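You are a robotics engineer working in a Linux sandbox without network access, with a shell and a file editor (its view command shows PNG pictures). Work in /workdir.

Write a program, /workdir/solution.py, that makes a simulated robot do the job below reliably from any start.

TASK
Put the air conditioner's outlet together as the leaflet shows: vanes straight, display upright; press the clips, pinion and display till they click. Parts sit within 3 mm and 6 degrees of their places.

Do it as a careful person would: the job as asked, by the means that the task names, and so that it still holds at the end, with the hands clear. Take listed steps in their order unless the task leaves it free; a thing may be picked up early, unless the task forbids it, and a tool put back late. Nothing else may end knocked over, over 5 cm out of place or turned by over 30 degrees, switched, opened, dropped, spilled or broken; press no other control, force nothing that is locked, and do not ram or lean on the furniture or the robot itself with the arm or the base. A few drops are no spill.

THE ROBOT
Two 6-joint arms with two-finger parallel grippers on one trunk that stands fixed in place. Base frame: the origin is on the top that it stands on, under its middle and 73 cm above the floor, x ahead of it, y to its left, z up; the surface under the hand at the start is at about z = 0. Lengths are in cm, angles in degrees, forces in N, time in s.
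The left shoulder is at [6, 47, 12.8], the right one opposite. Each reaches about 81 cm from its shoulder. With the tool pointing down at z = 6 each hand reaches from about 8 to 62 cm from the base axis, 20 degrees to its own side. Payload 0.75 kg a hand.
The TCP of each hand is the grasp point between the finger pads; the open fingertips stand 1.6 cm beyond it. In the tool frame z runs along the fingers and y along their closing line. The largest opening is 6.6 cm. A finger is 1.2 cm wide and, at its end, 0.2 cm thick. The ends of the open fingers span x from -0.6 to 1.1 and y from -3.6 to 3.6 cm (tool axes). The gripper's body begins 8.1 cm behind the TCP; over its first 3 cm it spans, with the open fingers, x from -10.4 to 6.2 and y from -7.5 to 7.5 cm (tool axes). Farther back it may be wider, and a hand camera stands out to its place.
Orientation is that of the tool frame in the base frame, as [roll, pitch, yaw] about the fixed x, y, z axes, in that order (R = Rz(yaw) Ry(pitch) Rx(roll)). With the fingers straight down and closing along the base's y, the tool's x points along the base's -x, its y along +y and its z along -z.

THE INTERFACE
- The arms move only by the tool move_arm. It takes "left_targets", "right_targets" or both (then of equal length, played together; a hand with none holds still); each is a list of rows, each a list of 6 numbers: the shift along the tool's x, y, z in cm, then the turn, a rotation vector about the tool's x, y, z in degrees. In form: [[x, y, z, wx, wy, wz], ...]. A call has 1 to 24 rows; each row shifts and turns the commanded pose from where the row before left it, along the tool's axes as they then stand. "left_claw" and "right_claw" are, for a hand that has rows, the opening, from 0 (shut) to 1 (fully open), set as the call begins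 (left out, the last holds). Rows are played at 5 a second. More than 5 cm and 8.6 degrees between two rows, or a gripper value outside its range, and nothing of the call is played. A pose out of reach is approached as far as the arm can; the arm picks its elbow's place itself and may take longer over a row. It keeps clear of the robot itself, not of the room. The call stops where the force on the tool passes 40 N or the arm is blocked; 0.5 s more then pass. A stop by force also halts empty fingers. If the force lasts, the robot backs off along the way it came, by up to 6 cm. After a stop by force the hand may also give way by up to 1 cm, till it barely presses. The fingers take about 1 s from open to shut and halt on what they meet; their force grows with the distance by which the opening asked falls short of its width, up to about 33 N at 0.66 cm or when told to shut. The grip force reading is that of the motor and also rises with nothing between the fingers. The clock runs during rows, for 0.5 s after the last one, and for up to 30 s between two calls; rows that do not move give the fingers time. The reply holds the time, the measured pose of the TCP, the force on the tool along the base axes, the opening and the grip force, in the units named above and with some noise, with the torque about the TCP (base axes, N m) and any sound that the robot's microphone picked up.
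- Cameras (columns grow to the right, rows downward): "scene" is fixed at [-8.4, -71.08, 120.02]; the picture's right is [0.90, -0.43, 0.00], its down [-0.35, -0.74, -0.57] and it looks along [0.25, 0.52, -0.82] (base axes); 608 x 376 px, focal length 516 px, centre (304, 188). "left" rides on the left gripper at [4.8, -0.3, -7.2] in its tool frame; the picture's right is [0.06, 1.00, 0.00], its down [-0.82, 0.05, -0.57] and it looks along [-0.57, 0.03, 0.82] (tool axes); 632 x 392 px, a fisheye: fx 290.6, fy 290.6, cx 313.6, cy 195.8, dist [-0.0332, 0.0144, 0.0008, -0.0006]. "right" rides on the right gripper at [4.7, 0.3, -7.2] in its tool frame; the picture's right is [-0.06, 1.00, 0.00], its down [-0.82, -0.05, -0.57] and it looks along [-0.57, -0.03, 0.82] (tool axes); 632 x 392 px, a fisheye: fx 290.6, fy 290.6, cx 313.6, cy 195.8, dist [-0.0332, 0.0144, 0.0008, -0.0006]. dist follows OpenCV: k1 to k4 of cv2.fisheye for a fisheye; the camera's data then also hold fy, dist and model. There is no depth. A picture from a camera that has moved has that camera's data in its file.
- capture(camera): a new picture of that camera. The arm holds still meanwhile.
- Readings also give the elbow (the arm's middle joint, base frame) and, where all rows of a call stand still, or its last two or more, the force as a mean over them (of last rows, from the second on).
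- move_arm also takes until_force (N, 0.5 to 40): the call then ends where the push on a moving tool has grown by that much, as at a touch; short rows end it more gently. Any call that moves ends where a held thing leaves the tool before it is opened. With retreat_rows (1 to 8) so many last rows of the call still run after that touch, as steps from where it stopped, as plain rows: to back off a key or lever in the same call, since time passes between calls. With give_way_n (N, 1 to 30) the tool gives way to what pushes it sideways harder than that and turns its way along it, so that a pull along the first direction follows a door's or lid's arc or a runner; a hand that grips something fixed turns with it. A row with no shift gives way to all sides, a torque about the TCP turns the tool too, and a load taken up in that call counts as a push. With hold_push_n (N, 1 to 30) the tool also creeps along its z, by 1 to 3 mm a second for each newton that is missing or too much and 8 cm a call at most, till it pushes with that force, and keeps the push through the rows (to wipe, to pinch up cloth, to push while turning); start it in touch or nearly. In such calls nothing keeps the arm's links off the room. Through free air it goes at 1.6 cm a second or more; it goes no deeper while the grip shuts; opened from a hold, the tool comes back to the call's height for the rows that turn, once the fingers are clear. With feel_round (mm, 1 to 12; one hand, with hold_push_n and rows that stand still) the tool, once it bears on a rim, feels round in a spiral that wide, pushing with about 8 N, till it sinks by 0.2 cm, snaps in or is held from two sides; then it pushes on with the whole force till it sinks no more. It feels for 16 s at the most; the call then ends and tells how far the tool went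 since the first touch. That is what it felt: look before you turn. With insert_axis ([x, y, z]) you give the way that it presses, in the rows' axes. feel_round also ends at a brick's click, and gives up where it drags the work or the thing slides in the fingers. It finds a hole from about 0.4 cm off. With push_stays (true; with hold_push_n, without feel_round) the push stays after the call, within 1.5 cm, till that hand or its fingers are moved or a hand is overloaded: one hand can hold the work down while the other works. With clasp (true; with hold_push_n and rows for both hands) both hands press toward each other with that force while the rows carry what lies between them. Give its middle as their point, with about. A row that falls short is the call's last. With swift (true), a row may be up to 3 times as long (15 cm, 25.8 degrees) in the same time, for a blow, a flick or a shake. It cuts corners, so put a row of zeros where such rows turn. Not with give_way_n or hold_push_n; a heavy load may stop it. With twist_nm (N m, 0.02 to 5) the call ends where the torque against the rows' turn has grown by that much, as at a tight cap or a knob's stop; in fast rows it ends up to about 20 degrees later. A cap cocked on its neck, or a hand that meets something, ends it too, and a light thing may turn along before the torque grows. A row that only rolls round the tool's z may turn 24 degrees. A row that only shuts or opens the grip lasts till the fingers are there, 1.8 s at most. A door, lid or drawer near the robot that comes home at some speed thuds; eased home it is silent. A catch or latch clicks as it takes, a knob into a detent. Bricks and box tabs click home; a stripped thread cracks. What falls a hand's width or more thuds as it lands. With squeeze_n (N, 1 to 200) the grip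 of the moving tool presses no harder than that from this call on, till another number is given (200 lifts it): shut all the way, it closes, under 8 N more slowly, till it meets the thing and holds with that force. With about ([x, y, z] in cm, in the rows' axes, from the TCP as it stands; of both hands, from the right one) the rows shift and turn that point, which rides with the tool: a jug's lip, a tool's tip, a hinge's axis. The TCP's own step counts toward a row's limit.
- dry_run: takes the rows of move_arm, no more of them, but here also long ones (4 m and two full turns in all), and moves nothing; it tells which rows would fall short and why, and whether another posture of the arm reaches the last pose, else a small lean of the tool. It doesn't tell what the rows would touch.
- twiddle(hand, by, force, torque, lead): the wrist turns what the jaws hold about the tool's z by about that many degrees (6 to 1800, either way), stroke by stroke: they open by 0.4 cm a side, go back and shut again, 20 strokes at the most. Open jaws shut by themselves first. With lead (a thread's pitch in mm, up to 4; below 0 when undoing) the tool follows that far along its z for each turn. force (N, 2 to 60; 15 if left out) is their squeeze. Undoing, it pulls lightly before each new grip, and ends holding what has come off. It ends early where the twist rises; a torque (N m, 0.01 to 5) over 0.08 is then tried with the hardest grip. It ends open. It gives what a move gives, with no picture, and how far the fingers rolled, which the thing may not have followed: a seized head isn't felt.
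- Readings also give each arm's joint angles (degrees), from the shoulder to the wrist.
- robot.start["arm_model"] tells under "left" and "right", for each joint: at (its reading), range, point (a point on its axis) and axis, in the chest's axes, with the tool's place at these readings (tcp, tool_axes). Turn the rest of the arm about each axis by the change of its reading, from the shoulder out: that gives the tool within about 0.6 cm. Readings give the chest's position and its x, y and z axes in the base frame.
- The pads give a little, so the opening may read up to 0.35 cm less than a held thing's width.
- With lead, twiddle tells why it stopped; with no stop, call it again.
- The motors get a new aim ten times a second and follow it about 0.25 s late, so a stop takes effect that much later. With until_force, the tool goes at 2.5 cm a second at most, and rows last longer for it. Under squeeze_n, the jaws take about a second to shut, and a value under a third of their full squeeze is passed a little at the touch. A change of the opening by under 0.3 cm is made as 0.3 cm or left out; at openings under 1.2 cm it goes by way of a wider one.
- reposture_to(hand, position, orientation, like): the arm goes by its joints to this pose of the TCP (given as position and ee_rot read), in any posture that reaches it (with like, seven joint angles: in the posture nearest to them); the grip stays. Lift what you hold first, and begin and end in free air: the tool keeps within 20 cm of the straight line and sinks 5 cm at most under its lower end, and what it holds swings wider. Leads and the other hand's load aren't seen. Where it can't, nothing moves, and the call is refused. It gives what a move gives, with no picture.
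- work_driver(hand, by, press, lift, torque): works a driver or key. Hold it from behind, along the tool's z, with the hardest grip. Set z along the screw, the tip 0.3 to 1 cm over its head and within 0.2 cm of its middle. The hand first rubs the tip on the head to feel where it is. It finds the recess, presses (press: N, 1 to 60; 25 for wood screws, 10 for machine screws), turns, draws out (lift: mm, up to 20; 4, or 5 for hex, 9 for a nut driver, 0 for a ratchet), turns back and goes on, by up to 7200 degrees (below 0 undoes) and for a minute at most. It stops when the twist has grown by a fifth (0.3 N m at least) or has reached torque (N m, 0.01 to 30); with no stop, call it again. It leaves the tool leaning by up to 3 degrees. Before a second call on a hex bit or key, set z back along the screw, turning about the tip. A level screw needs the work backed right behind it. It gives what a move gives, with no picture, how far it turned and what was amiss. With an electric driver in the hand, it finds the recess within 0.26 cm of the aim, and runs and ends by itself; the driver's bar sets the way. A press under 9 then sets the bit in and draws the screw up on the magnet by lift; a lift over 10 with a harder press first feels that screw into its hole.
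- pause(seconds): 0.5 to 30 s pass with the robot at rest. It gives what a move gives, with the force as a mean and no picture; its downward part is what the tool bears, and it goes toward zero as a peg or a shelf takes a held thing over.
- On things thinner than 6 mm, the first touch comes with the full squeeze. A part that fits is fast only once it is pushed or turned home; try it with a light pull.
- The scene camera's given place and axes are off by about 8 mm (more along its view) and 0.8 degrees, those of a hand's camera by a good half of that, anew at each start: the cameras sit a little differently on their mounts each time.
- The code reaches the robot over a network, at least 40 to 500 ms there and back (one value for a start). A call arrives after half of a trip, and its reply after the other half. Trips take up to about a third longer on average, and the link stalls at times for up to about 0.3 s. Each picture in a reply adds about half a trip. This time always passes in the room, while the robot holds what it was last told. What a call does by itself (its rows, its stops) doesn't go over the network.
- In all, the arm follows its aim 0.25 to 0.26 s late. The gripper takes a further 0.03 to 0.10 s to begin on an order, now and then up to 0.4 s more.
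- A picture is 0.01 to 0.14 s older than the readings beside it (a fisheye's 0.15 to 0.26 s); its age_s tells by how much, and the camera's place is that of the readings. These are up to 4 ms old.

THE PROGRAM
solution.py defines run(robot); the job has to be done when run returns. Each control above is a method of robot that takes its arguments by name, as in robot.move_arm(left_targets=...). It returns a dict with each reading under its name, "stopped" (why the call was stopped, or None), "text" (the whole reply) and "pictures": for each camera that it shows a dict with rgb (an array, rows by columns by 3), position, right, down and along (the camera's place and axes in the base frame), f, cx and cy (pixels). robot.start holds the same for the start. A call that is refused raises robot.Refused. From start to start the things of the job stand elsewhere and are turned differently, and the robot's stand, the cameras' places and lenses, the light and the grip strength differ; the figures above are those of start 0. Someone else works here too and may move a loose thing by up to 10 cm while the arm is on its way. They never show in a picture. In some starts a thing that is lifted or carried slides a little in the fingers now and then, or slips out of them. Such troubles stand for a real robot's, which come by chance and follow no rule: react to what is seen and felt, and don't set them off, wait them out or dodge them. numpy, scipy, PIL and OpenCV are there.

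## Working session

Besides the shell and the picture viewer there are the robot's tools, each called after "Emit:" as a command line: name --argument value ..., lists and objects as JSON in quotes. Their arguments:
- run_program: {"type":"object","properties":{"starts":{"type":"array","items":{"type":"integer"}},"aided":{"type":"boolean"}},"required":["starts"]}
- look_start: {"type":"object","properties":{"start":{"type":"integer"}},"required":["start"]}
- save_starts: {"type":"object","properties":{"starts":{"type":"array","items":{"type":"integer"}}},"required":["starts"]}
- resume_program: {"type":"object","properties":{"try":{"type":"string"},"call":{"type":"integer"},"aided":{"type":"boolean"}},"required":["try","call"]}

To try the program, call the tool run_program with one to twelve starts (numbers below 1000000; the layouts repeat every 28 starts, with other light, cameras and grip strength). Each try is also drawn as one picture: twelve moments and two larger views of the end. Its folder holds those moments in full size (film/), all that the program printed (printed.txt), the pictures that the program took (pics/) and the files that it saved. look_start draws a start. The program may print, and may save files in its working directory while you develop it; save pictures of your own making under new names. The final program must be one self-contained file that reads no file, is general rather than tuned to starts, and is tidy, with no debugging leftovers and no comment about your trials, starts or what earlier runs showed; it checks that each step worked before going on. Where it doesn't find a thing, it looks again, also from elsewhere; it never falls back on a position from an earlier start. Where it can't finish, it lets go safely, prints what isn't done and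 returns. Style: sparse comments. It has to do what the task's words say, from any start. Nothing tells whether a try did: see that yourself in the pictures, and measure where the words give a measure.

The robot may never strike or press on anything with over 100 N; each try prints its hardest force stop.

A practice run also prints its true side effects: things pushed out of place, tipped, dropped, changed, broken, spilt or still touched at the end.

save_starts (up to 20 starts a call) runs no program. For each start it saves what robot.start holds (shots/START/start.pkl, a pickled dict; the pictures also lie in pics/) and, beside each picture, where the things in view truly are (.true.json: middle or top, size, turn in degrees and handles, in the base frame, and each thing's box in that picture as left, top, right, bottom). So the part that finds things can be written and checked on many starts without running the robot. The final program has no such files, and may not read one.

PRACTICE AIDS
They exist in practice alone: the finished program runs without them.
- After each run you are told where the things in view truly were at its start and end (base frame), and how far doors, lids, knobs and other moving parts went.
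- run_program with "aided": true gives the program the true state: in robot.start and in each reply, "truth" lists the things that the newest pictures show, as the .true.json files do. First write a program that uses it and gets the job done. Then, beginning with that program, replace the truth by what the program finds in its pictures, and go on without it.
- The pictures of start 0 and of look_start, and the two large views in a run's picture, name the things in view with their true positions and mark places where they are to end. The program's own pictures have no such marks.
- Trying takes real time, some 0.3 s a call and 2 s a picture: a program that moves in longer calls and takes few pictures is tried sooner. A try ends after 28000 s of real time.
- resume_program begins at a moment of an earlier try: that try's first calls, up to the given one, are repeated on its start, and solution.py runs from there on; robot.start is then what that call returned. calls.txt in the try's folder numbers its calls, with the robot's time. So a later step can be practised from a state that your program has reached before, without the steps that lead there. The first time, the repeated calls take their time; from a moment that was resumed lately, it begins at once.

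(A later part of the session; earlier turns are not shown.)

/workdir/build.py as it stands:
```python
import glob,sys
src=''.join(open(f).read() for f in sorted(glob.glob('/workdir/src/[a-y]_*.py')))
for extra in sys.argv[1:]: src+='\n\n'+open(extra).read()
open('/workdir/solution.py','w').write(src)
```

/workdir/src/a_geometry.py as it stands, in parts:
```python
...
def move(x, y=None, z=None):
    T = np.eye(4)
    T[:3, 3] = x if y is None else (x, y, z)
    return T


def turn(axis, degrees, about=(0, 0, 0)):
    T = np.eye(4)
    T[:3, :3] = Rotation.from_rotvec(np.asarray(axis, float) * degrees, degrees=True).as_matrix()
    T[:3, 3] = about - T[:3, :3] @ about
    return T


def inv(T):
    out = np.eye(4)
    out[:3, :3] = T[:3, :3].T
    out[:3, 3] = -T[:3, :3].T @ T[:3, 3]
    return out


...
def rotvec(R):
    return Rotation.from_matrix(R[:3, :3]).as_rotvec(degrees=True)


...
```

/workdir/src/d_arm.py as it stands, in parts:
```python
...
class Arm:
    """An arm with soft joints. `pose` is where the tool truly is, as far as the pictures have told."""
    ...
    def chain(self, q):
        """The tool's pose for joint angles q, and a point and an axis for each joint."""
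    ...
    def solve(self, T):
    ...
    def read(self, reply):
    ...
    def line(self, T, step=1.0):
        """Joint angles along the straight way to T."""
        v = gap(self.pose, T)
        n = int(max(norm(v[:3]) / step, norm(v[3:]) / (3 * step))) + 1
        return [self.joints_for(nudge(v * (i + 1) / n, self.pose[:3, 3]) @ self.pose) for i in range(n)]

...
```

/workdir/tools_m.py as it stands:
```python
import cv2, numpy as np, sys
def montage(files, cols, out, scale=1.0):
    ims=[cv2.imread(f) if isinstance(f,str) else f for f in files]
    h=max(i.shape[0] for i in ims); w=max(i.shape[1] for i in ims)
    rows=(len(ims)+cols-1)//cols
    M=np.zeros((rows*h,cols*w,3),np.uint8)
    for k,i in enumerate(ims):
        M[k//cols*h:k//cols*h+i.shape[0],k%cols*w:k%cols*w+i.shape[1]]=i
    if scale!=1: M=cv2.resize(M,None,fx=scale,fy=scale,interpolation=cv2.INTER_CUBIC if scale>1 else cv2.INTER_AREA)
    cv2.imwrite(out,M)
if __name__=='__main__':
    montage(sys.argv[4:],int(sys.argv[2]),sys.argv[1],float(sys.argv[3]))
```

View /workdir/start0/pics/000_scene.png

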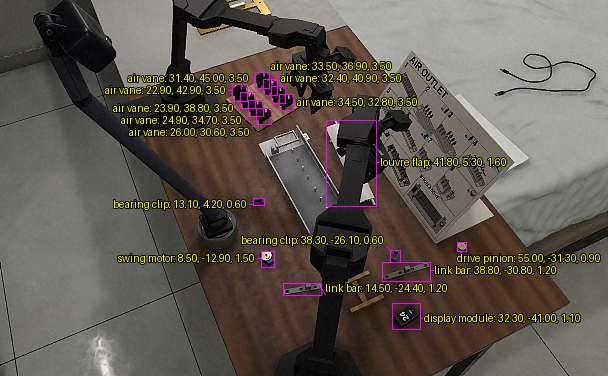

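```bash
cd /workdir && cat tmp/t1.py tmp/cal.py tmp/cal2.py tmp/stats.py; ls runs/009_start0; cat shots/0/pics/*scene.true.json | head -c 3000; ls shots/0 shots/0/pics
```

```text
import pickle
def run(robot):
    np.set_printoptions(suppress=True,precision=2,linewidth=170)
    DOWN=turn(Y,180); log=[]; rng=np.random.default_rng(0)
    arms=[Arm(robot,'left'),Arm(robot,'right')]
    for a in arms:
        s=-a.sign
        print(a.side,a.crook,a.upper,a.fore,a.hand,a.q)
        for P in ((27,s*3,12),(22,s*25,12)):
            a.play(a.line(move(P)@DOWN,4),still=2)
            for rep in range(2):
              for d in (1,-1):
                q0=a.q; S=a.SLACK; a.SLACK=np.zeros(6); a.windup=np.zeros(6)
                a.play([q0+d*np.array([1,-2,2,1,1,1])*k/8 for k in range(1,9)],still=1); a.SLACK=S
                if rep or d<0: print('  b',abs(a.lag)/2)
            a.settle(move(P)@DOWN)
            out=[]
            for k in range(5):
                T=nudge(rng.normal(size=6)*[.15,.15,.15,.5,.5,.5],np.array(P))@move(P)@DOWN; e=[]
                for i in range(4):
                    a.play(a.line(T),still=1); e.append(round(norm(gap(a.pose,T)[:3]),2))
                out.append(e+[round(norm(gap(a.pose,T)[3:]),2)])
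            print('  conv',np.array(out).tolist())
            T=a.pose; e=[]
            for k in range(1,7):
                G=move(0,0,-.3*k)@T; a.play(a.line(G,.15),still=1); e.append(gap(G,a.pose)[:3])
            print('  down',np.array(e).T.round(2).tolist())
        a.play(a.line(move(25,s*30,22)@DOWN,4))
    a=arms[1]; T=move(22,-21,4)@DOWN
    a.play(a.line(move(0,0,8)@T,4),claw=0); a.settle(T)
    def show(t): print(t,a.pose[:3,3],a.force,a.reply['stopped'])
    def raw(dz,n=1,**k): a.read(robot.move_arm(right_targets=[[0,0,dz/n,0,0,0]]*n+[[0]*6]*2,**k))
    for k in range(8):
        raw(.45); show('step')
        if a.force[2]>25: break
    raw(-2,3); show('up2')
    raw(3,10,until_force=6); show('until'); print(a.reply['text'][-500:])
    raw(0); show('still'); raw(-1,3); show('up1')
    raw(0,20,hold_push_n=25); show('hold'); print(a.reply['text'][-500:]); raw(0); show('still'); raw(-1,3); show('up1'); raw(-1,3); show('up1')
    print([k for k in a.reply if k not in robot.start])
    print(robot.dry_run(right_targets=[[10,-20,0,0,0,0]]))
    raw(-8,3)
exec(open('/workdir/tmp/fit_h.py').read().split("if __name__")[0])
from scipy.optimize import least_squares
par,_=pickle.load(open('/workdir/tmp/h.pkl','rb'))
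k=3.6/par['pitch']; par={a:b*k for a,b in par.items()}
for a in ('zb','zf','zn','pz1','pz2','bz0','bz1','dz','mz'): par[a]+=.1
par['pz2']=par['pz1']+.02; par['tz']=.3; par['tw']=1.1
S=Shape(make(par))
def frames(q,s):
    T=move(6,47*-s,12.8)@turn(Z,s*q[0]); F=[(T[:3,3],s*T[:3,2])]
    F.append((T[:3,3],T[:3,1])); T=T@turn(Y,q[1])@move(5.96,0,30); F.append((T[:3,3],T[:3,1]))
    T=T@turn(Y,q[2]); F.append((T[:3,3],s*T[:3,2])); T=T@turn(Z,s*q[3])@move(0,0,30); F.append((T[:3,3],T[:3,1]))
    T=T@turn(Y,q[4]); F.append((T[:3,3],s*T[:3,2])); T=T@turn(Z,s*q[5])@move(0,0,19.97)
    return T,F
def jac(q,s,about):
    T,F=frames(q,s); return np.array([np.r_[np.radians(np.cross(a,about-p)),a] for p,a in F]).T
def joints(l): return np.delete(l['r'][l['h']+'_joint angles'],2)
if __name__=='__main__':
  out={}
  for run,H0 in (('007_start0',move(20.17,-16.12,0)@turn(Z,-2.4)@move(6.6,20.8,0)),('007_start3',None)):
    L=pickle.load(open(f'/workdir/runs/{run}/log.pkl','rb'))
    if run.endswith('0'):
      for h in ('right','left'):
        sm=[l for l in L if l['tag']=='small' and l['h']==h]
        for j in range(3):
            b=sm[14*j:14*j+14]; print(h,j,'cmd',np.array([l['cmd'][0][j] for l in b])); print('        got',np.array([l['r'][h+'_position'][j] for l in b]))
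    for h,s in (('right',1),('left',-1)):
        C=[l for l in L if l['h']==h and 'pic' in l]
        if H0 is None:
            v=View(C[0]['pic']); C[0]['view']=v; v.covers=fingers(C[0]); best=(0,)
            for x in (24,28,32):
              for y in (-6,-3,0,3,6):
                for a in (-10,0,10):
                    T=move(x,y,0)@turn(Z,a); D,sup,_=fit(v,[Body(S,T)],T[:3,3]+[0,-12,0],spread(np.eye(4),[2,2,.4],[2,2,5]),tries=1); best=max(best,(sup,D@T),key=lambda r:r[0])
            H0=move(*best[1][:2,3],0)@turn(Z,heading(best[1][:3,0])); print(best[0],H0[:2,3],heading(H0[:3,0]))
        x=np.zeros(12); P=np.diag([1.5**2]*6+[.4**2]*3+[.5**2]*3)
        for rep in range(2):
          for l in C:
            cam=camera_pose(l['pic']); q=joints(l); A=np.hstack([jac(q,s,cam[:3,3]),np.eye(6)])
            if l.get('sup',0)>.7: continue
            v=l['view']=View(l['pic'],nudge(A@x,cam[:3,3])@cam); v.covers=fingers(l)
            N=spread(np.eye(4),.25,.8)
            D,sup,cv=fit(v,[Body(S,H0)],v.eye,A@P@A.T+N,tries=4); v.pose=inv(D)@v.pose; v.covers=fingers(l)
            l['sup']=sup; l['err']=gap(cam,v.pose); l['cv']=cv
            if sup>.65:
                K=P@A.T@np.linalg.inv(A@P@A.T+N+cv); x=x+K@(l['err']-A@x); P=P-K@A@P
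        print(h,np.array([l['sup'] for l in C])); print(x)
        out[run,h]=dict(H=H0,C=[dict(l,view=None,pose=l['view'].pose) for l in C])
  pickle.dump(out,open('/workdir/tmp/cal.pkl','wb'))
exec(open('/workdir/tmp/cal.py').read().split("if __name__=='__main__':\n  out")[0])
out=pickle.load(open('/workdir/tmp/cal.pkl','rb'))
def grav(q,s):
    T,F=frames(q,s); pts=[(F[2][0]*.5+F[1][0]*.5,.8,1),(F[2][0]*.5+F[4][0]*.5,.75,2),(apply(T,[-1,0,-11]),.8,5)]
    return np.array([sum(m*a@np.cross(c-p,[0,0,-.098]) for c,m,k in pts if k>=j) for j,(p,a) in enumerate(F)])
for (run,h),d in out.items():
    s=1 if h=='right' else -1; C=d['C']
    print(run,h)
    def rows(i,l,mode):
        cam=camera_pose(l['pic']); q=joints(l); J=jac(q,s,cam[:3,3]); B=np.zeros((6,6)); B[:3,:3]=B[3:,3:]=cam[:3,:3]
        W=np.zeros((6,3)); W[0,0]=W[1,1]=1; W[:3,2]=np.radians(np.cross(Z,cam[:3,3]-d['H'][:3,3])); W[5,2]=1
        A=[J,B,W]; pr=[2]*6+[.3]*3+[.4]*3+[1.5,1.5,2]
        g=grav(q,s)
        if 'g' in mode: A.append(J*g); pr+=[.01,.5,.5,2,2,.01]
        if 's' in mode: A.append(J*np.tanh(g/.05)); pr+=[.01,.01,.01,1,1,1]
        if 'b' in mode: A.append(J*np.sign(q-joints(C[i-1]))*(i>0)); pr+=[.5]*6
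        return np.hstack(A),np.array(pr)
    for mode in ('','g','gs','gb','gsb'):
        R=[rows(i,l,mode) for i,l in enumerate(C[:22])]; A=np.vstack([r[0] for r in R]); e=np.concatenate([l['err'] for l in C[:22]]); w=np.tile([1/.08]*3+[1/.25]*3,22)
        x=np.linalg.solve((A.T*w*w)@A+np.diag(1/R[0][1]**2),A.T@(w*w*e)); res=(e-A@x).reshape(-1,6)
        print('  ',mode,'rms',np.sqrt((res**2).mean(0)),x if mode in('gsb','') else '')
    if run.endswith('0'): print(np.array([gap(camera_pose(l['pic']),l['pose'],apply(camera_pose(l['pic']),[0,0,9])) for l in C[22:]])[:,:].T)
exec(open('/workdir/tmp/cal.py').read().split("if __name__=='__main__':\n  out")[0])
par,_=pickle.load(open('/workdir/tmp/h2.pkl','rb')); S=Shape(make(par),.3)
ims=[]
for s in range(int(sys.argv[1]),28,2):
    d=pickle.load(open(f'/workdir/shots/{s}/start.pkl','rb')); best=(0,None)
    for h in ('right','left'):
        l=dict(pic=d['pictures'][h],r=d,h=h); v=l['view']=View(l['pic']); v.covers=fingers(l)
        cands=[]
        for x in (22,25,28,31):
            for y in (-9,-6,-3,0,3,6,9):
                T=move(x,y,0); o=Outline(v,[Body(S,T)])
                if len(o)<50: continue
                ms=[move(dx,dy,0)@turn(Z,a,T[:3,3]) for dx in np.arange(-1.5,1.5,.4) for dy in np.arange(-1.5,1.5,.6) for a in np.arange(-18,18.1,2)]
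                sc=o.agreement(ms,120); cands.append((sc.max(),ms[sc.argmax()]@T))
        for sc,T in sorted(cands,key=lambda c:-c[0])[:3]:
            D,sup,_=fit(v,[Body(S,T)],T[:3,3],spread(np.eye(4),[1,1,1],[2.5,2.5,2]),tries=2)
            if sup>best[0]: best=(sup,D@T,h)
    T=best[1]; p=apply(T,[[1.42,y,0] for y in (13.1,2.3,-2.3,-13.1)])
    print(s,best[2],round(best[0],2),T[:2,3].round(1),round(heading(T[:3,0])),'L->1,4,5,8',norm(p[:,:2]-[6,47],axis=1).round(0),'R',norm(p[:,:2]-[6,-47],axis=1).round(0),flush=True)
calls.txt
film
film.png
pics
printed.txt
solution.py
{"time_s": 0.0, "things": [{"name": "air vane", "centre": [22.9, 42.9, 3.5], "size": [1.3, 5.2, 5.5], "yaw": -76.0, "tilt": 0, "foot_top_z": [0.8, 6.3], "box": [232, 84, 247, 101]}, {"name": "air vane", "centre": [23.9, 38.8, 3.5], "size": [1.3, 5.2, 5.5], "yaw": -76.0, "tilt": 0, "foot_top_z": [0.8, 6.3], "box": [240, 92, 255, 108]}, {"name": "air vane", "centre": [24.9, 34.7, 3.5], "size": [1.3, 5.2, 5.5], "yaw": -76.0, "tilt": 0, "foot_top_z": [0.8, 6.3], "box": [248, 100, 263, 116]}, {"name": "air vane", "centre": [26.0, 30.6, 3.5], "size": [1.3, 5.2, 5.5], "yaw": -76.0, "tilt": 0, "foot_top_z": [0.8, 6.3], "box": [256, 108, 271, 124]}, {"name": "air vane", "centre": [31.4, 45.0, 3.5], "size": [1.3, 5.2, 5.5], "yaw": -76.0, "tilt": 0, "foot_top_z": [0.8, 6.3], "box": [255, 72, 269, 88]}, {"name": "air vane", "centre": [32.4, 40.9, 3.5], "size": [1.3, 5.2, 5.5], "yaw": -76.0, "tilt": 0, "foot_top_z": [0.8, 6.3], "box": [263, 79, 277, 95]}, {"name": "air vane", "centre": [33.5, 36.9, 3.5], "size": [1.3, 5.2, 5.5], "yaw": -76.0, "tilt": 0, "foot_top_z": [0.8, 6.3], "box": [271, 86, 285, 103]}, {"name": "air vane", "centre": [34.5, 32.8, 3.5], "size": [1.3, 5.2, 5.5], "yaw": -76.0, "tilt": 0, "foot_top_z":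 [0.8, 6.3], "box": [279, 94, 293, 110]}, {"name": "link bar", "centre": [14.5, -24.4, 1.2], "size": [12.4, 1.3, 2.4], "yaw": -15.0, "tilt": 0, "foot_top_z": [0.0, 2.4], "box": [283, 283, 321, 295]}, {"name": "link bar", "centre": [38.8, -30.8, 1.2], "size": [12.4, 1.3, 2.4], "yaw": -8.0, "tilt": 0, "foot_top_z": [0.0, 2.4], "box": [382, 262, 430, 281]}, {"name": "louvre flap", "centre": [41.8, 5.3, 1.6], "size": [32.0, 4.5, 1.0], "yaw": -98.0, "tilt": 0, "foot_top_z": [1.1, 2.1], "box": [326, 120, 376, 206]}, {"name": "swing motor", "centre": [8.5, -12.9, 1.5], "size": [2.8, 3.6, 2.9], "yaw": 8.0, "tilt": 0, "foot_top_z": [0.0, 2.9], "box": [261, 251, 274, 267]}, {"name": "bearing clip", "centre": [38.3, -26.1, 0.6], "size": [1.2, 2.7, 1.5], "yaw": -58.0, "tilt": 90, "foot_top_z": [0.0, 1.2], "box": [390, 250, 400, 262]}, {"name": "bearing clip", "centre": [13.1, 4.2, 0.6], "size": [1.2, 2.7, 1.5], "yaw": 68.0, "tilt": 90, "foot_top_z": [0.0, 1.2], "box": [253, 198, 264, 205]}, {"name": "drive pinion", "centre": [55.0, -31.3, 0.9], "size": [2.2, 2.2, 1.7], "yaw": -172.0, "tilt": 0, "foot_top_z": [0.0, 1.7], "box": [457, 242, 466, 251]}, {"name": "display module", "centre": [32.3, -41.0, 1.1], "size": [3.2, 5.6, 2.2], "yaw": 98.0, "tilt": 0, "foot_top_z": [0.0, 2.2], "box": [392, 303, 420, 329]}]}shots/0:
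pics
start.pkl

shots/0/pics:
000_left.json
000_left.png
000_left.true.json
000_right.json
000_right.png
000_right.true.json
000_scene.json
000_scene.png
000_scene.true.json
```

```bash
cd /workdir && ls runs/004_start0/pics runs/005_start0/pics runs/006_start0/pics | head -120; cat runs/009_start0/printed.txt
```

```text
runs/004_start0/pics:
000_left.json
000_left.png
000_right.json
000_right.png
000_scene.json
000_scene.png
003_right.json
003_right.png
005_right.json
005_right.png
008_right.json
008_right.png
010_right.json
010_right.png
012_right.json
012_right.png

runs/005_start0/pics:
000_left.json
000_left.png
000_right.json
000_right.png
000_scene.json
000_scene.png
003_right.json
003_right.png
006_right.json
006_right.png
008_right.json
008_right.png
010_right.json
010_right.png
013_right.json
013_right.png
015_right.json
015_right.png
017_right.json
017_right.png
020_right.json
020_right.png
022_right.json
022_right.png
026_left.json
026_left.png
028_left.json
028_left.png
030_left.json
030_left.png
033_left.json
033_left.png
035_left.json
035_left.png
037_left.json
037_left.png

runs/006_start0/pics:
000_left.json
000_left.png
000_right.json
000_right.png
000_scene.json
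000_scene.png
006_right.json
006_right.png
010_right.json
010_right.png
015_right.json
015_right.png
020_right.json
020_right.png
025_right.json
025_right.png
029_right.json
029_right.png
034_right.json
034_right.png
039_right.json
039_right.png
044_right.json
044_right.png
049_right.json
049_right.png
054_right.json
054_right.png
059_right.json
059_right.png
064_right.json
064_right.png
069_right.json
069_right.png
074_right.json
074_right.png
079_right.json
079_right.png
084_right.json
084_right.png
089_right.json
089_right.png
094_right.json
094_right.png
099_right.json
099_right.png
104_right.json
104_right.png
109_right.json
109_right.png
113_right.json
113_right.png
118_right.json
118_right.png
125_left.json
125_left.png
129_left.json
129_left.png
134_left.json
134_left.png
139_left.json
139_left.png
143_left.json
left 11.223530581328037 30.589302051534293 30.00583109997122 19.972428495303216 [51.65 14.62 71.69  0.13 94.56 51.38]
  b [0.18 0.76 0.35 0.25 0.39 0.14]
  b [0.12 0.68 0.22 0.35 0.36 0.1 ]
  b [0.11 0.58 0.12 0.24 0.37 0.  ]
  conv [[0.27, 0.22, 0.24, 0.04, 0.35], [0.62, 0.07, 0.01, 0.46, 0.51], [0.36, 0.21, 0.08, 0.12, 0.41], [0.13, 0.07, 0.15, 0.14, 0.29], [0.44, 0.31, 0.14, 0.18, 0.26]]
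  down [[0.04, 0.11, 0.03, -0.06, -0.05, 0.01], [-0.08, -0.12, 0.05, -0.0, -0.04, -0.02], [0.06, 0.31, 0.13, 0.09, 0.06, 0.15]]
  b [0.14 0.28 0.38 0.32 0.05 0.13]
  b [0.01 0.34 0.25 0.29 0.27 0.2 ]
  b [0.09 0.39 0.43 0.41 0.27 0.33]
  conv [[0.07, 0.08, 0.07, 0.06, 0.17], [0.08, 0.1, 0.1, 0.11, 0.4], [0.08, 0.06, 0.09, 0.06, 0.24], [0.09, 0.03, 0.04, 0.1, 0.1], [0.28, 0.06, 0.09, 0.08, 0.34]]
  down [[-0.05, -0.07, -0.07, 0.12, 0.03, 0.03], [-0.01, -0.01, 0.09, -0.06, -0.01, 0.02], [-0.0, -0.14, -0.18, -0.11, -0.2, 0.0]]
right 11.219902246650502 30.585818609283617 30.00317483200736 19.97256618464438 [52.87 21.38 61.66 -0.01 97.91 52.63]
  b [0.03 0.68 0.27 0.14 0.24 0.1 ]
  b [0.02 0.5  0.09 0.15 0.33 0.05]
  b [0.05 0.53 0.02 0.29 0.39 0.04]
  conv [[0.28, 0.29, 0.09, 0.15, 0.25], [0.79, 0.15, 0.17, 0.5, 0.59], [0.4, 0.09, 0.07, 0.16, 0.41], [0.61, 0.17, 0.05, 0.1, 0.26], [0.78, 0.11, 0.27, 0.27, 0.3]]
  down [[-0.01, 0.04, 0.05, -0.08, 0.07, 0.07], [-0.04, 0.04, 0.09, -0.16, 0.11, 0.1], [0.05, 0.08, 0.08, -0.42, 0.09, 0.08]]
  b [0.08 0.51 0.46 0.09 0.02 0.17]
  b [0.14 0.52 0.56 0.22 0.02 0.22]
  b [0.04 0.3  0.41 0.26 0.1  0.1 ]
  conv [[0.13, 0.11, 0.17, 0.05, 0.23], [0.06, 0.05, 0.14, 0.22, 0.26], [0.06, 0.06, 0.13, 0.04, 0.24], [0.05, 0.14, 0.1, 0.16, 0.24], [0.17, 0.08, 0.04, 0.07, 0.16]]
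  down [[0.01, 0.07, -0.07, -0.11, -0.03, -0.02], [-0.18, 0.01, -0.15, -0.12, -0.03, -0.03], [-0.11, -0.04, -0.12, -0.22, -0.07, -0.05]]
step [ 22.06 -20.82   4.  ] [-0.3 -0.6 -0.1] None
step [ 22.23 -20.6    3.9 ] [-0.8 -1.   4.1] None
step [ 22.27 -20.52   3.51] [0.5 1.1 5.1] None
step [ 22.29 -20.42   2.9 ] [2.1 1.5 4.9] None
step [ 22.3  -20.42   2.52] [0.7 0.1 4.5] None
step [ 22.37 -20.31   2.06] [1.  2.1 5.1] None
step [ 22.4  -20.29   1.61] [-0.5  0.3 10. ] None
step [ 22.4  -20.3    1.61] [-1.3 -2.  22.2] None
up2 [ 22.08 -20.79   2.4 ] [ 1.3  1.8 -7.4] None
until [ 22.32 -20.39   1.66] [ 0.9  0.4 -1.5] stopped in row 8 (right hand): the force on the tool changed by as much as was asked; the commanded pose now lies on the row's line, as far along as the tool got
moment: [0.25, -0.2, 0.02]
right_gripper_width: 0.0
right_gripper_force: 26.0
right_joint angles: [58.4, 5.4, 0.0, 127.7, 0.2, 45.3, 58.3]
right_elbow: [10.6, -39.49, 42.12]
right joints allow a turn about the tool's z of: [110.0, -230.0]
chest position: [0.0, -0.01, 12.81]
chest axes: [[1.0, 0.0, 0.0], [0.0, 1.0, 0.0], [0.0, 0.0, 1.0]]
stopped in row 8 (right hand): the force on the tool changed by as much as was asked; the commanded pose now lies on the row's line, as far along as the tool got
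still [ 22.29 -20.44   1.66] [1.4 1.7 0.1] None
up1 [ 22.05 -20.83   2.1 ] [ 1.3  2.4 -7.5] None
hold [ 22.35 -20.47   1.65] [1.4 1.8 1.1] stopped in row 6 (right hand): the force on the tool passed its limit at 51 N (the readings are from after the stop); the commanded pose is now the measured one
pper_width: 0.0
right_gripper_force: 0.1
right_joint angles: [58.2, 5.0, 0.0, 128.2, 0.3, 44.6, 58.0]
right_elbow: [10.48, -39.69, 42.21]
right joints allow a turn about the tool's z of: [110.0, -230.0]
chest position: [0.0, -0.01, 12.81]
chest axes: [[1.0, 0.0, 0.0], [0.0, 1.0, 0.0], [0.0, 0.0, 1.0]]
stops so far: 1, the hardest at 51 N
stopped in row 6 (right hand): the force on the tool passed its limit at 51 N (the readings are from after the stop); the commanded pose is now the measured one
still [ 22.35 -20.47   1.65] [1.1 0.  2.2] None
up1 [ 22.19 -20.72   2.  ] [ 1.1  0.7 -8.1] None
up1 [ 22.24 -20.78   3.09] [ 1.5  2.3 -6.8] None
['left_mean force', 'right_mean force', "right joints allow a turn about the tool's z of", 'stops so far']
{'stopped': None, 'text': "right hand would fall short: row 1 (row 1: the arm would meet the robot's body; short by 6.1 cm and 0.0 degrees; no clear posture reaches the last pose from here)", 'right hand would fall short': "row 1 (row 1: the arm would meet the robot's body; short by 6.1 cm and 0.0 degrees; no clear posture reaches the last pose from here)", 'pictures': {}}
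```

```bash
cd /workdir && export OMP_NUM_THREADS=1 OPENBLAS_NUM_THREADS=1 && python3 - <<'E'
import cv2,numpy as np,glob
from tools_m import montage
fs=sorted(glob.glob('runs/004_start0/pics/0[01]*_right.png'))[1:]
ims=[cv2.imread(f)[::-1,::-1].copy() for f in fs]
montage(ims[:4],2,'tmp/m.png',1.4)
E
```

```text
(no output)
```

View /workdir/tmp/m.png

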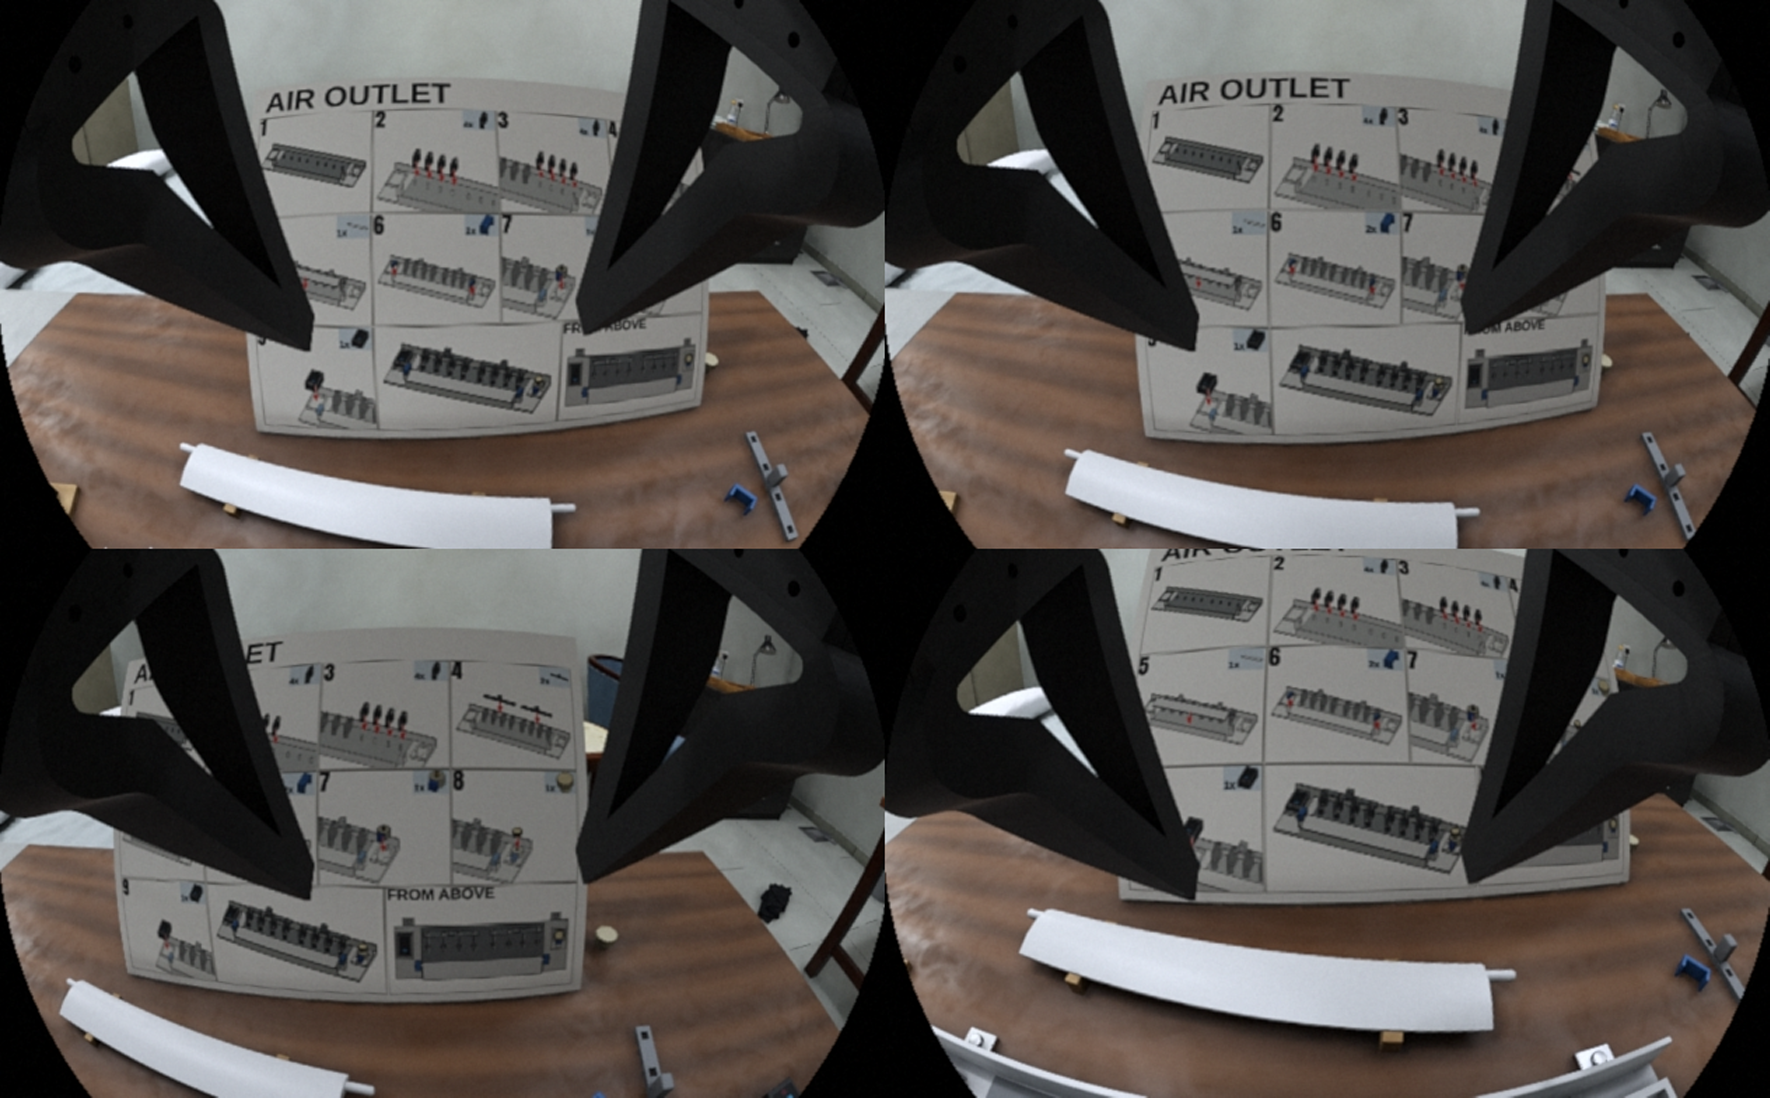

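```bash
cd /workdir && cat > tmp/t2.py <<'E'
import pickle
def run(robot):
    np.set_printoptions(suppress=True,precision=2,linewidth=170)
    DOWN=turn(Y,180); log=[]
    a=Arm(robot,'right')
    def go(qs,tag,still=0):
        rows=[]
        for q in qs:
            B=a.chain(q)[0]; D=inv(a.C)@B; rows.append([float(v) for v in (*D[:3,3],*rotvec(D))]); a.C=B
        a.read(robot.move_arm(right_targets=rows+[[0]*6]*still)); a.c=qs[-1]
        log.append((tag,a.c.copy(),a.q.copy(),a.force.copy(),a.reply['clock'],np.array(a.reply['right_moment'])))
    r=robot.reposture_to(hand='right',position=[27,-5,14],orientation=[180,0,180]); print(r['text'])
    a.read(r); a.C=move(27,-5,14)@DOWN; a.c=a.solve(a.C); print(a.c,a.q)
    for n,P in enumerate(((27,-3,12),(22,-25,12),(45,-25,12))):
        q1=a.solve(move(P)@DOWN); q0=a.c
        go([q0+(q1-q0)*k/16 for k in range(1,17)],(n,'travel')); 
        for k in range(3): go([a.c],(n,'wait'))
        w=np.array([.5,1,1,1,1,.7])*np.array([1,-1,1,1,1,1])
        for d,m,s in ((1,10,.2),(-1,22,.1),(1,22,.1),(-1,6,.5),(1,6,.5)):
            for k in range(m): go([a.c+d*s*w],(n,'s%.1f'%s))
            go([a.c],(n,'wait'),still=10)
        for k in range(4):
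            q0=a.c; d=(-1)**(k+1); m=(2,2,12,12)[k]
            go([q0+d*3*w*i/m for i in range(1,m+1)],(n,'big')); go([a.c],(n,'wait'))
    pickle.dump(log,open('log.pkl','wb'))
E
python3 build.py tmp/t2.py
```

```text
(no output)
```

Emit:
run_program --starts '[0,3]'

```text
start 0: the program ran to its end; ended at 266 s after 250 calls; force stops 0; side effects: none; picture: runs/010_start0/film.png
truly, at the start (base frame, cm): air vane middle [22.9, 42.9, 3.5], turned -76.0 degrees; air vane middle [23.9, 38.8, 3.5], turned -76.0 degrees; air vane middle [24.9, 34.7, 3.5], turned -76.0 degrees; air vane middle [26.0, 30.6, 3.5], turned -76.0 degrees; air vane middle [31.4, 45.0, 3.5], turned -76.0 degrees; air vane middle [32.4, 40.9, 3.5], turned -76.0 degrees; air vane middle [33.5, 36.9, 3.5], turned -76.0 degrees; air vane middle [34.5, 32.8, 3.5], turned -76.0 degrees; link bar middle [14.5, -24.4, 1.2], turned -15.0 degrees; link bar middle [38.8, -30.8, 1.2], turned -8.0 degrees; louvre flap middle [41.8, 5.3, 1.6], turned -98.0 degrees; swing motor middle [8.5, -12.9, 1.5], turned 8.0 degrees; bearing clip middle [38.3, -26.1, 0.6], turned -58.0 degrees; bearing clip middle [13.1, 4.2, 0.6], turned 68.0 degrees; drive pinion middle [55.0, -31.3, 0.9], turned -172.0 degrees; display module middle [32.3, -41.0, 1.1], turned 98.0 degrees
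truly, at the end (base frame, cm): air vane middle [22.9, 42.9, 3.5], turned -76.0 degrees; air vane middle [23.9, 38.8, 3.5], turned -76.0 degrees; air vane middle [24.9, 34.7, 3.5], turned -76.0 degrees; air vane middle [26.0, 30.6, 3.5], turned -76.0 degrees; air vane middle [31.4, 45.0, 3.5], turned -76.0 degrees; air vane middle [32.4, 40.9, 3.5], turned -76.0 degrees; air vane middle [33.5, 36.9, 3.5], turned -76.0 degrees; air vane middle [34.5, 32.8, 3.5], turned -76.0 degrees; link bar middle [14.5, -24.4, 1.2], turned -15.0 degrees; link bar middle [38.8, -30.8, 1.2], turned -8.0 degrees; louvre flap middle [41.8, 5.3, 1.6], turned -98.0 degrees; swing motor middle [8.5, -12.9, 1.5], turned 8.0 degrees; bearing clip middle [38.3, -26.1, 0.6], turned -58.0 degrees; bearing clip middle [13.1, 4.2, 0.6], turned 68.0 degrees; drive pinion middle [55.0, -31.3, 0.9], turned -172.0 degrees; display module middle [32.3, -41.0, 1.1], turned 98.0 degrees
clock: 1.1
left_position: [32.62, 13.27, 22.3]
left_ee_rot: [179.4, -0.6, 179.7]
left_ft_force: [0.0, 0.4, -0.7]
left_moment: [-0.06, -0.08, -0.01]
left_gripper_width: 6.61
left_gripper_force: 0.0
left_joint angles: [51.7, 14.6, 0.0, 71.7, 0.2, 94.6, 51.4]
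left_elbow: [14.29, 36.49, 40.3]
right_position: [26.91, -5.01, 13.75]
right_ee_rot: [-179.5, -0.2, -179.4]
right_ft_force: [0.6, 1.3, 3.9]
right_moment: [-0.17, 0.04, 0.03]
right_gripper_width: 6.61
right_gripper_force: 0.0
right_joint angles: [63.6, 23.5, 0.0, 74.7, 0.0, 82.4, 63.0]
right_elbow: [13.82, -31.4, 38.01]
chest position: [0.0, -0.01, 12.81]
chest axes: [[1.0, 0.0, 0.0], [0.0, 1.0, 0.0], [0.0, 0.0, 1.0]]
[63.44 23.1  74.75 -0.   82.15 63.44] [63.55 23.46 74.67 -0.04 82.4  62.98]

start 3: the program ran to its end; ended at 252 s after 250 calls; force stops 0; side effects: none; picture: runs/010_start3/film.png
truly, at the start (base frame, cm): air vane middle [34.3, 41.9, 3.5], turned -122.0 degrees; air vane middle [32.1, 38.3, 3.5], turned -122.0 degrees; air vane middle [29.8, 34.7, 3.5], turned -122.0 degrees; air vane middle [27.6, 31.2, 3.5], turned -122.0 degrees; air vane middle [41.8, 37.2, 3.5], turned -122.0 degrees; air vane middle [39.5, 33.7, 3.5], turned -122.0 degrees; air vane middle [37.3, 30.1, 3.5], turned -122.0 degrees; air vane middle [35.1, 26.5, 3.5], turned -122.0 degrees; link bar middle [39.6, -49.7, 1.2], turned -33.0 degrees; link bar middle [52.0, -42.7, 1.2], turned -77.0 degrees; louvre flap middle [45.9, -0.5, 1.6], turned -89.0 degrees; swing motor middle [41.9, -34.4, 1.5], turned -65.0 degrees; bearing clip middle [39.6, -6.4, 0.6], turned 5.0 degrees; bearing clip middle [18.2, -17.0, 0.6], turned 60.0 degrees; drive pinion middle [19.5, -26.4, 0.9], turned -37.0 degrees; display module middle [56.6, -30.0, 1.1], turned -65.0 degrees
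truly, at the end (base frame, cm): air vane middle [34.3, 41.9, 3.5], turned -122.0 degrees; air vane middle [32.1, 38.3, 3.5], turned -122.0 degrees; air vane middle [29.8, 34.7, 3.5], turned -122.0 degrees; air vane middle [27.6, 31.2, 3.5], turned -122.0 degrees; air vane middle [41.8, 37.2, 3.5], turned -122.0 degrees; air vane middle [39.5, 33.7, 3.5], turned -122.0 degrees; air vane middle [37.3, 30.1, 3.5], turned -122.0 degrees; air vane middle [35.1, 26.5, 3.5], turned -122.0 degrees; link bar middle [39.6, -49.7, 1.2], turned -33.0 degrees; link bar middle [52.0, -42.7, 1.2], turned -77.0 degrees; louvre flap middle [45.9, -0.5, 1.6], turned -89.0 degrees; swing motor middle [41.9, -34.4, 1.5], turned -65.0 degrees; bearing clip middle [39.6, -6.4, 0.6], turned 5.0 degrees; bearing clip middle [18.2, -17.0, 0.6], turned 60.0 degrees; drive pinion middle [19.5, -26.4, 0.9], turned -37.0 degrees; display module middle [56.6, -30.0, 1.1], turned -65.0 degrees
clock: 1.2
left_position: [37.11, 19.12, 22.26]
left_ee_rot: [179.4, -0.6, 179.8]
left_ft_force: [2.6, -2.1, 2.0]
left_moment: [0.01, 0.15, -0.03]
left_gripper_width: 6.59
left_gripper_force: 0.0
left_joint angles: [41.9, 12.1, 0.0, 75.3, 0.0, 93.5, 41.6]
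left_elbow: [14.99, 38.9, 40.9]
right_position: [26.95, -5.08, 12.48]
right_ee_rot: [-178.2, -0.9, -179.6]
right_ft_force: [8.8, 16.6, 0.4]
right_moment: [-0.29, 0.09, 0.01]
right_gripper_width: 6.59
right_gripper_force: 0.1
right_joint angles: [63.5, 24.8, 0.0, 74.9, 0.1, 82.2, 63.0]
right_elbow: [14.0, -30.89, 37.5]
chest position: [0.0, -0.0, 12.8]
chest axes: [[1.0, 0.0, 0.0], [0.0, 1.0, 0.0], [0.0, 0.0, 1.0]]
[63.43 23.08 74.75 -0.   82.16 63.43] [63.44 24.82 74.94  0.03 82.23 63.01]
```

```bash
cd /workdir && cat > tmp/plotj.py <<'E'
import pickle,numpy as np,cv2,sys
try:
    import matplotlib; matplotlib.use('Agg'); import matplotlib.pyplot as plt; print('mpl')
except Exception as e: print(e); plt=None
im=np.full((6*170,1500,3),255,np.uint8)
for run,col in zip(sys.argv[1:],((0,0,255),(255,0,0),(0,150,0))):
    L=pickle.load(open(f'runs/{run}/log.pkl','rb'))
    c=np.array([l[1] for l in L]); q=np.array([l[2] for l in L]); lag=c-q
    for j in range(6):
        y0=170*j+85; s=(250,60,100,150,150,150)[j]
        cv2.line(im,(0,y0),(1500,y0),(180,180,180))
        for k in range(-20,21):
            if abs(k*.25*s)<80: cv2.line(im,(0,int(y0-k*.25*s)),(1500,int(y0-k*.25*s)),(230,230,230) if k else (120,120,120))
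        P=np.c_[np.arange(len(L))*6,y0-s*lag[:,j]].astype(np.int32); cv2.polylines(im,[P],False,col)
        for p,l in zip(P,L): cv2.circle(im,tuple(p),2,(0,0,0) if l[0][1]=='wait' else col,-1)
cv2.imwrite('tmp/m.png',im)
E
python3 tmp/plotj.py 010_start0 010_start3
```

```text
No module named 'matplotlib'
```

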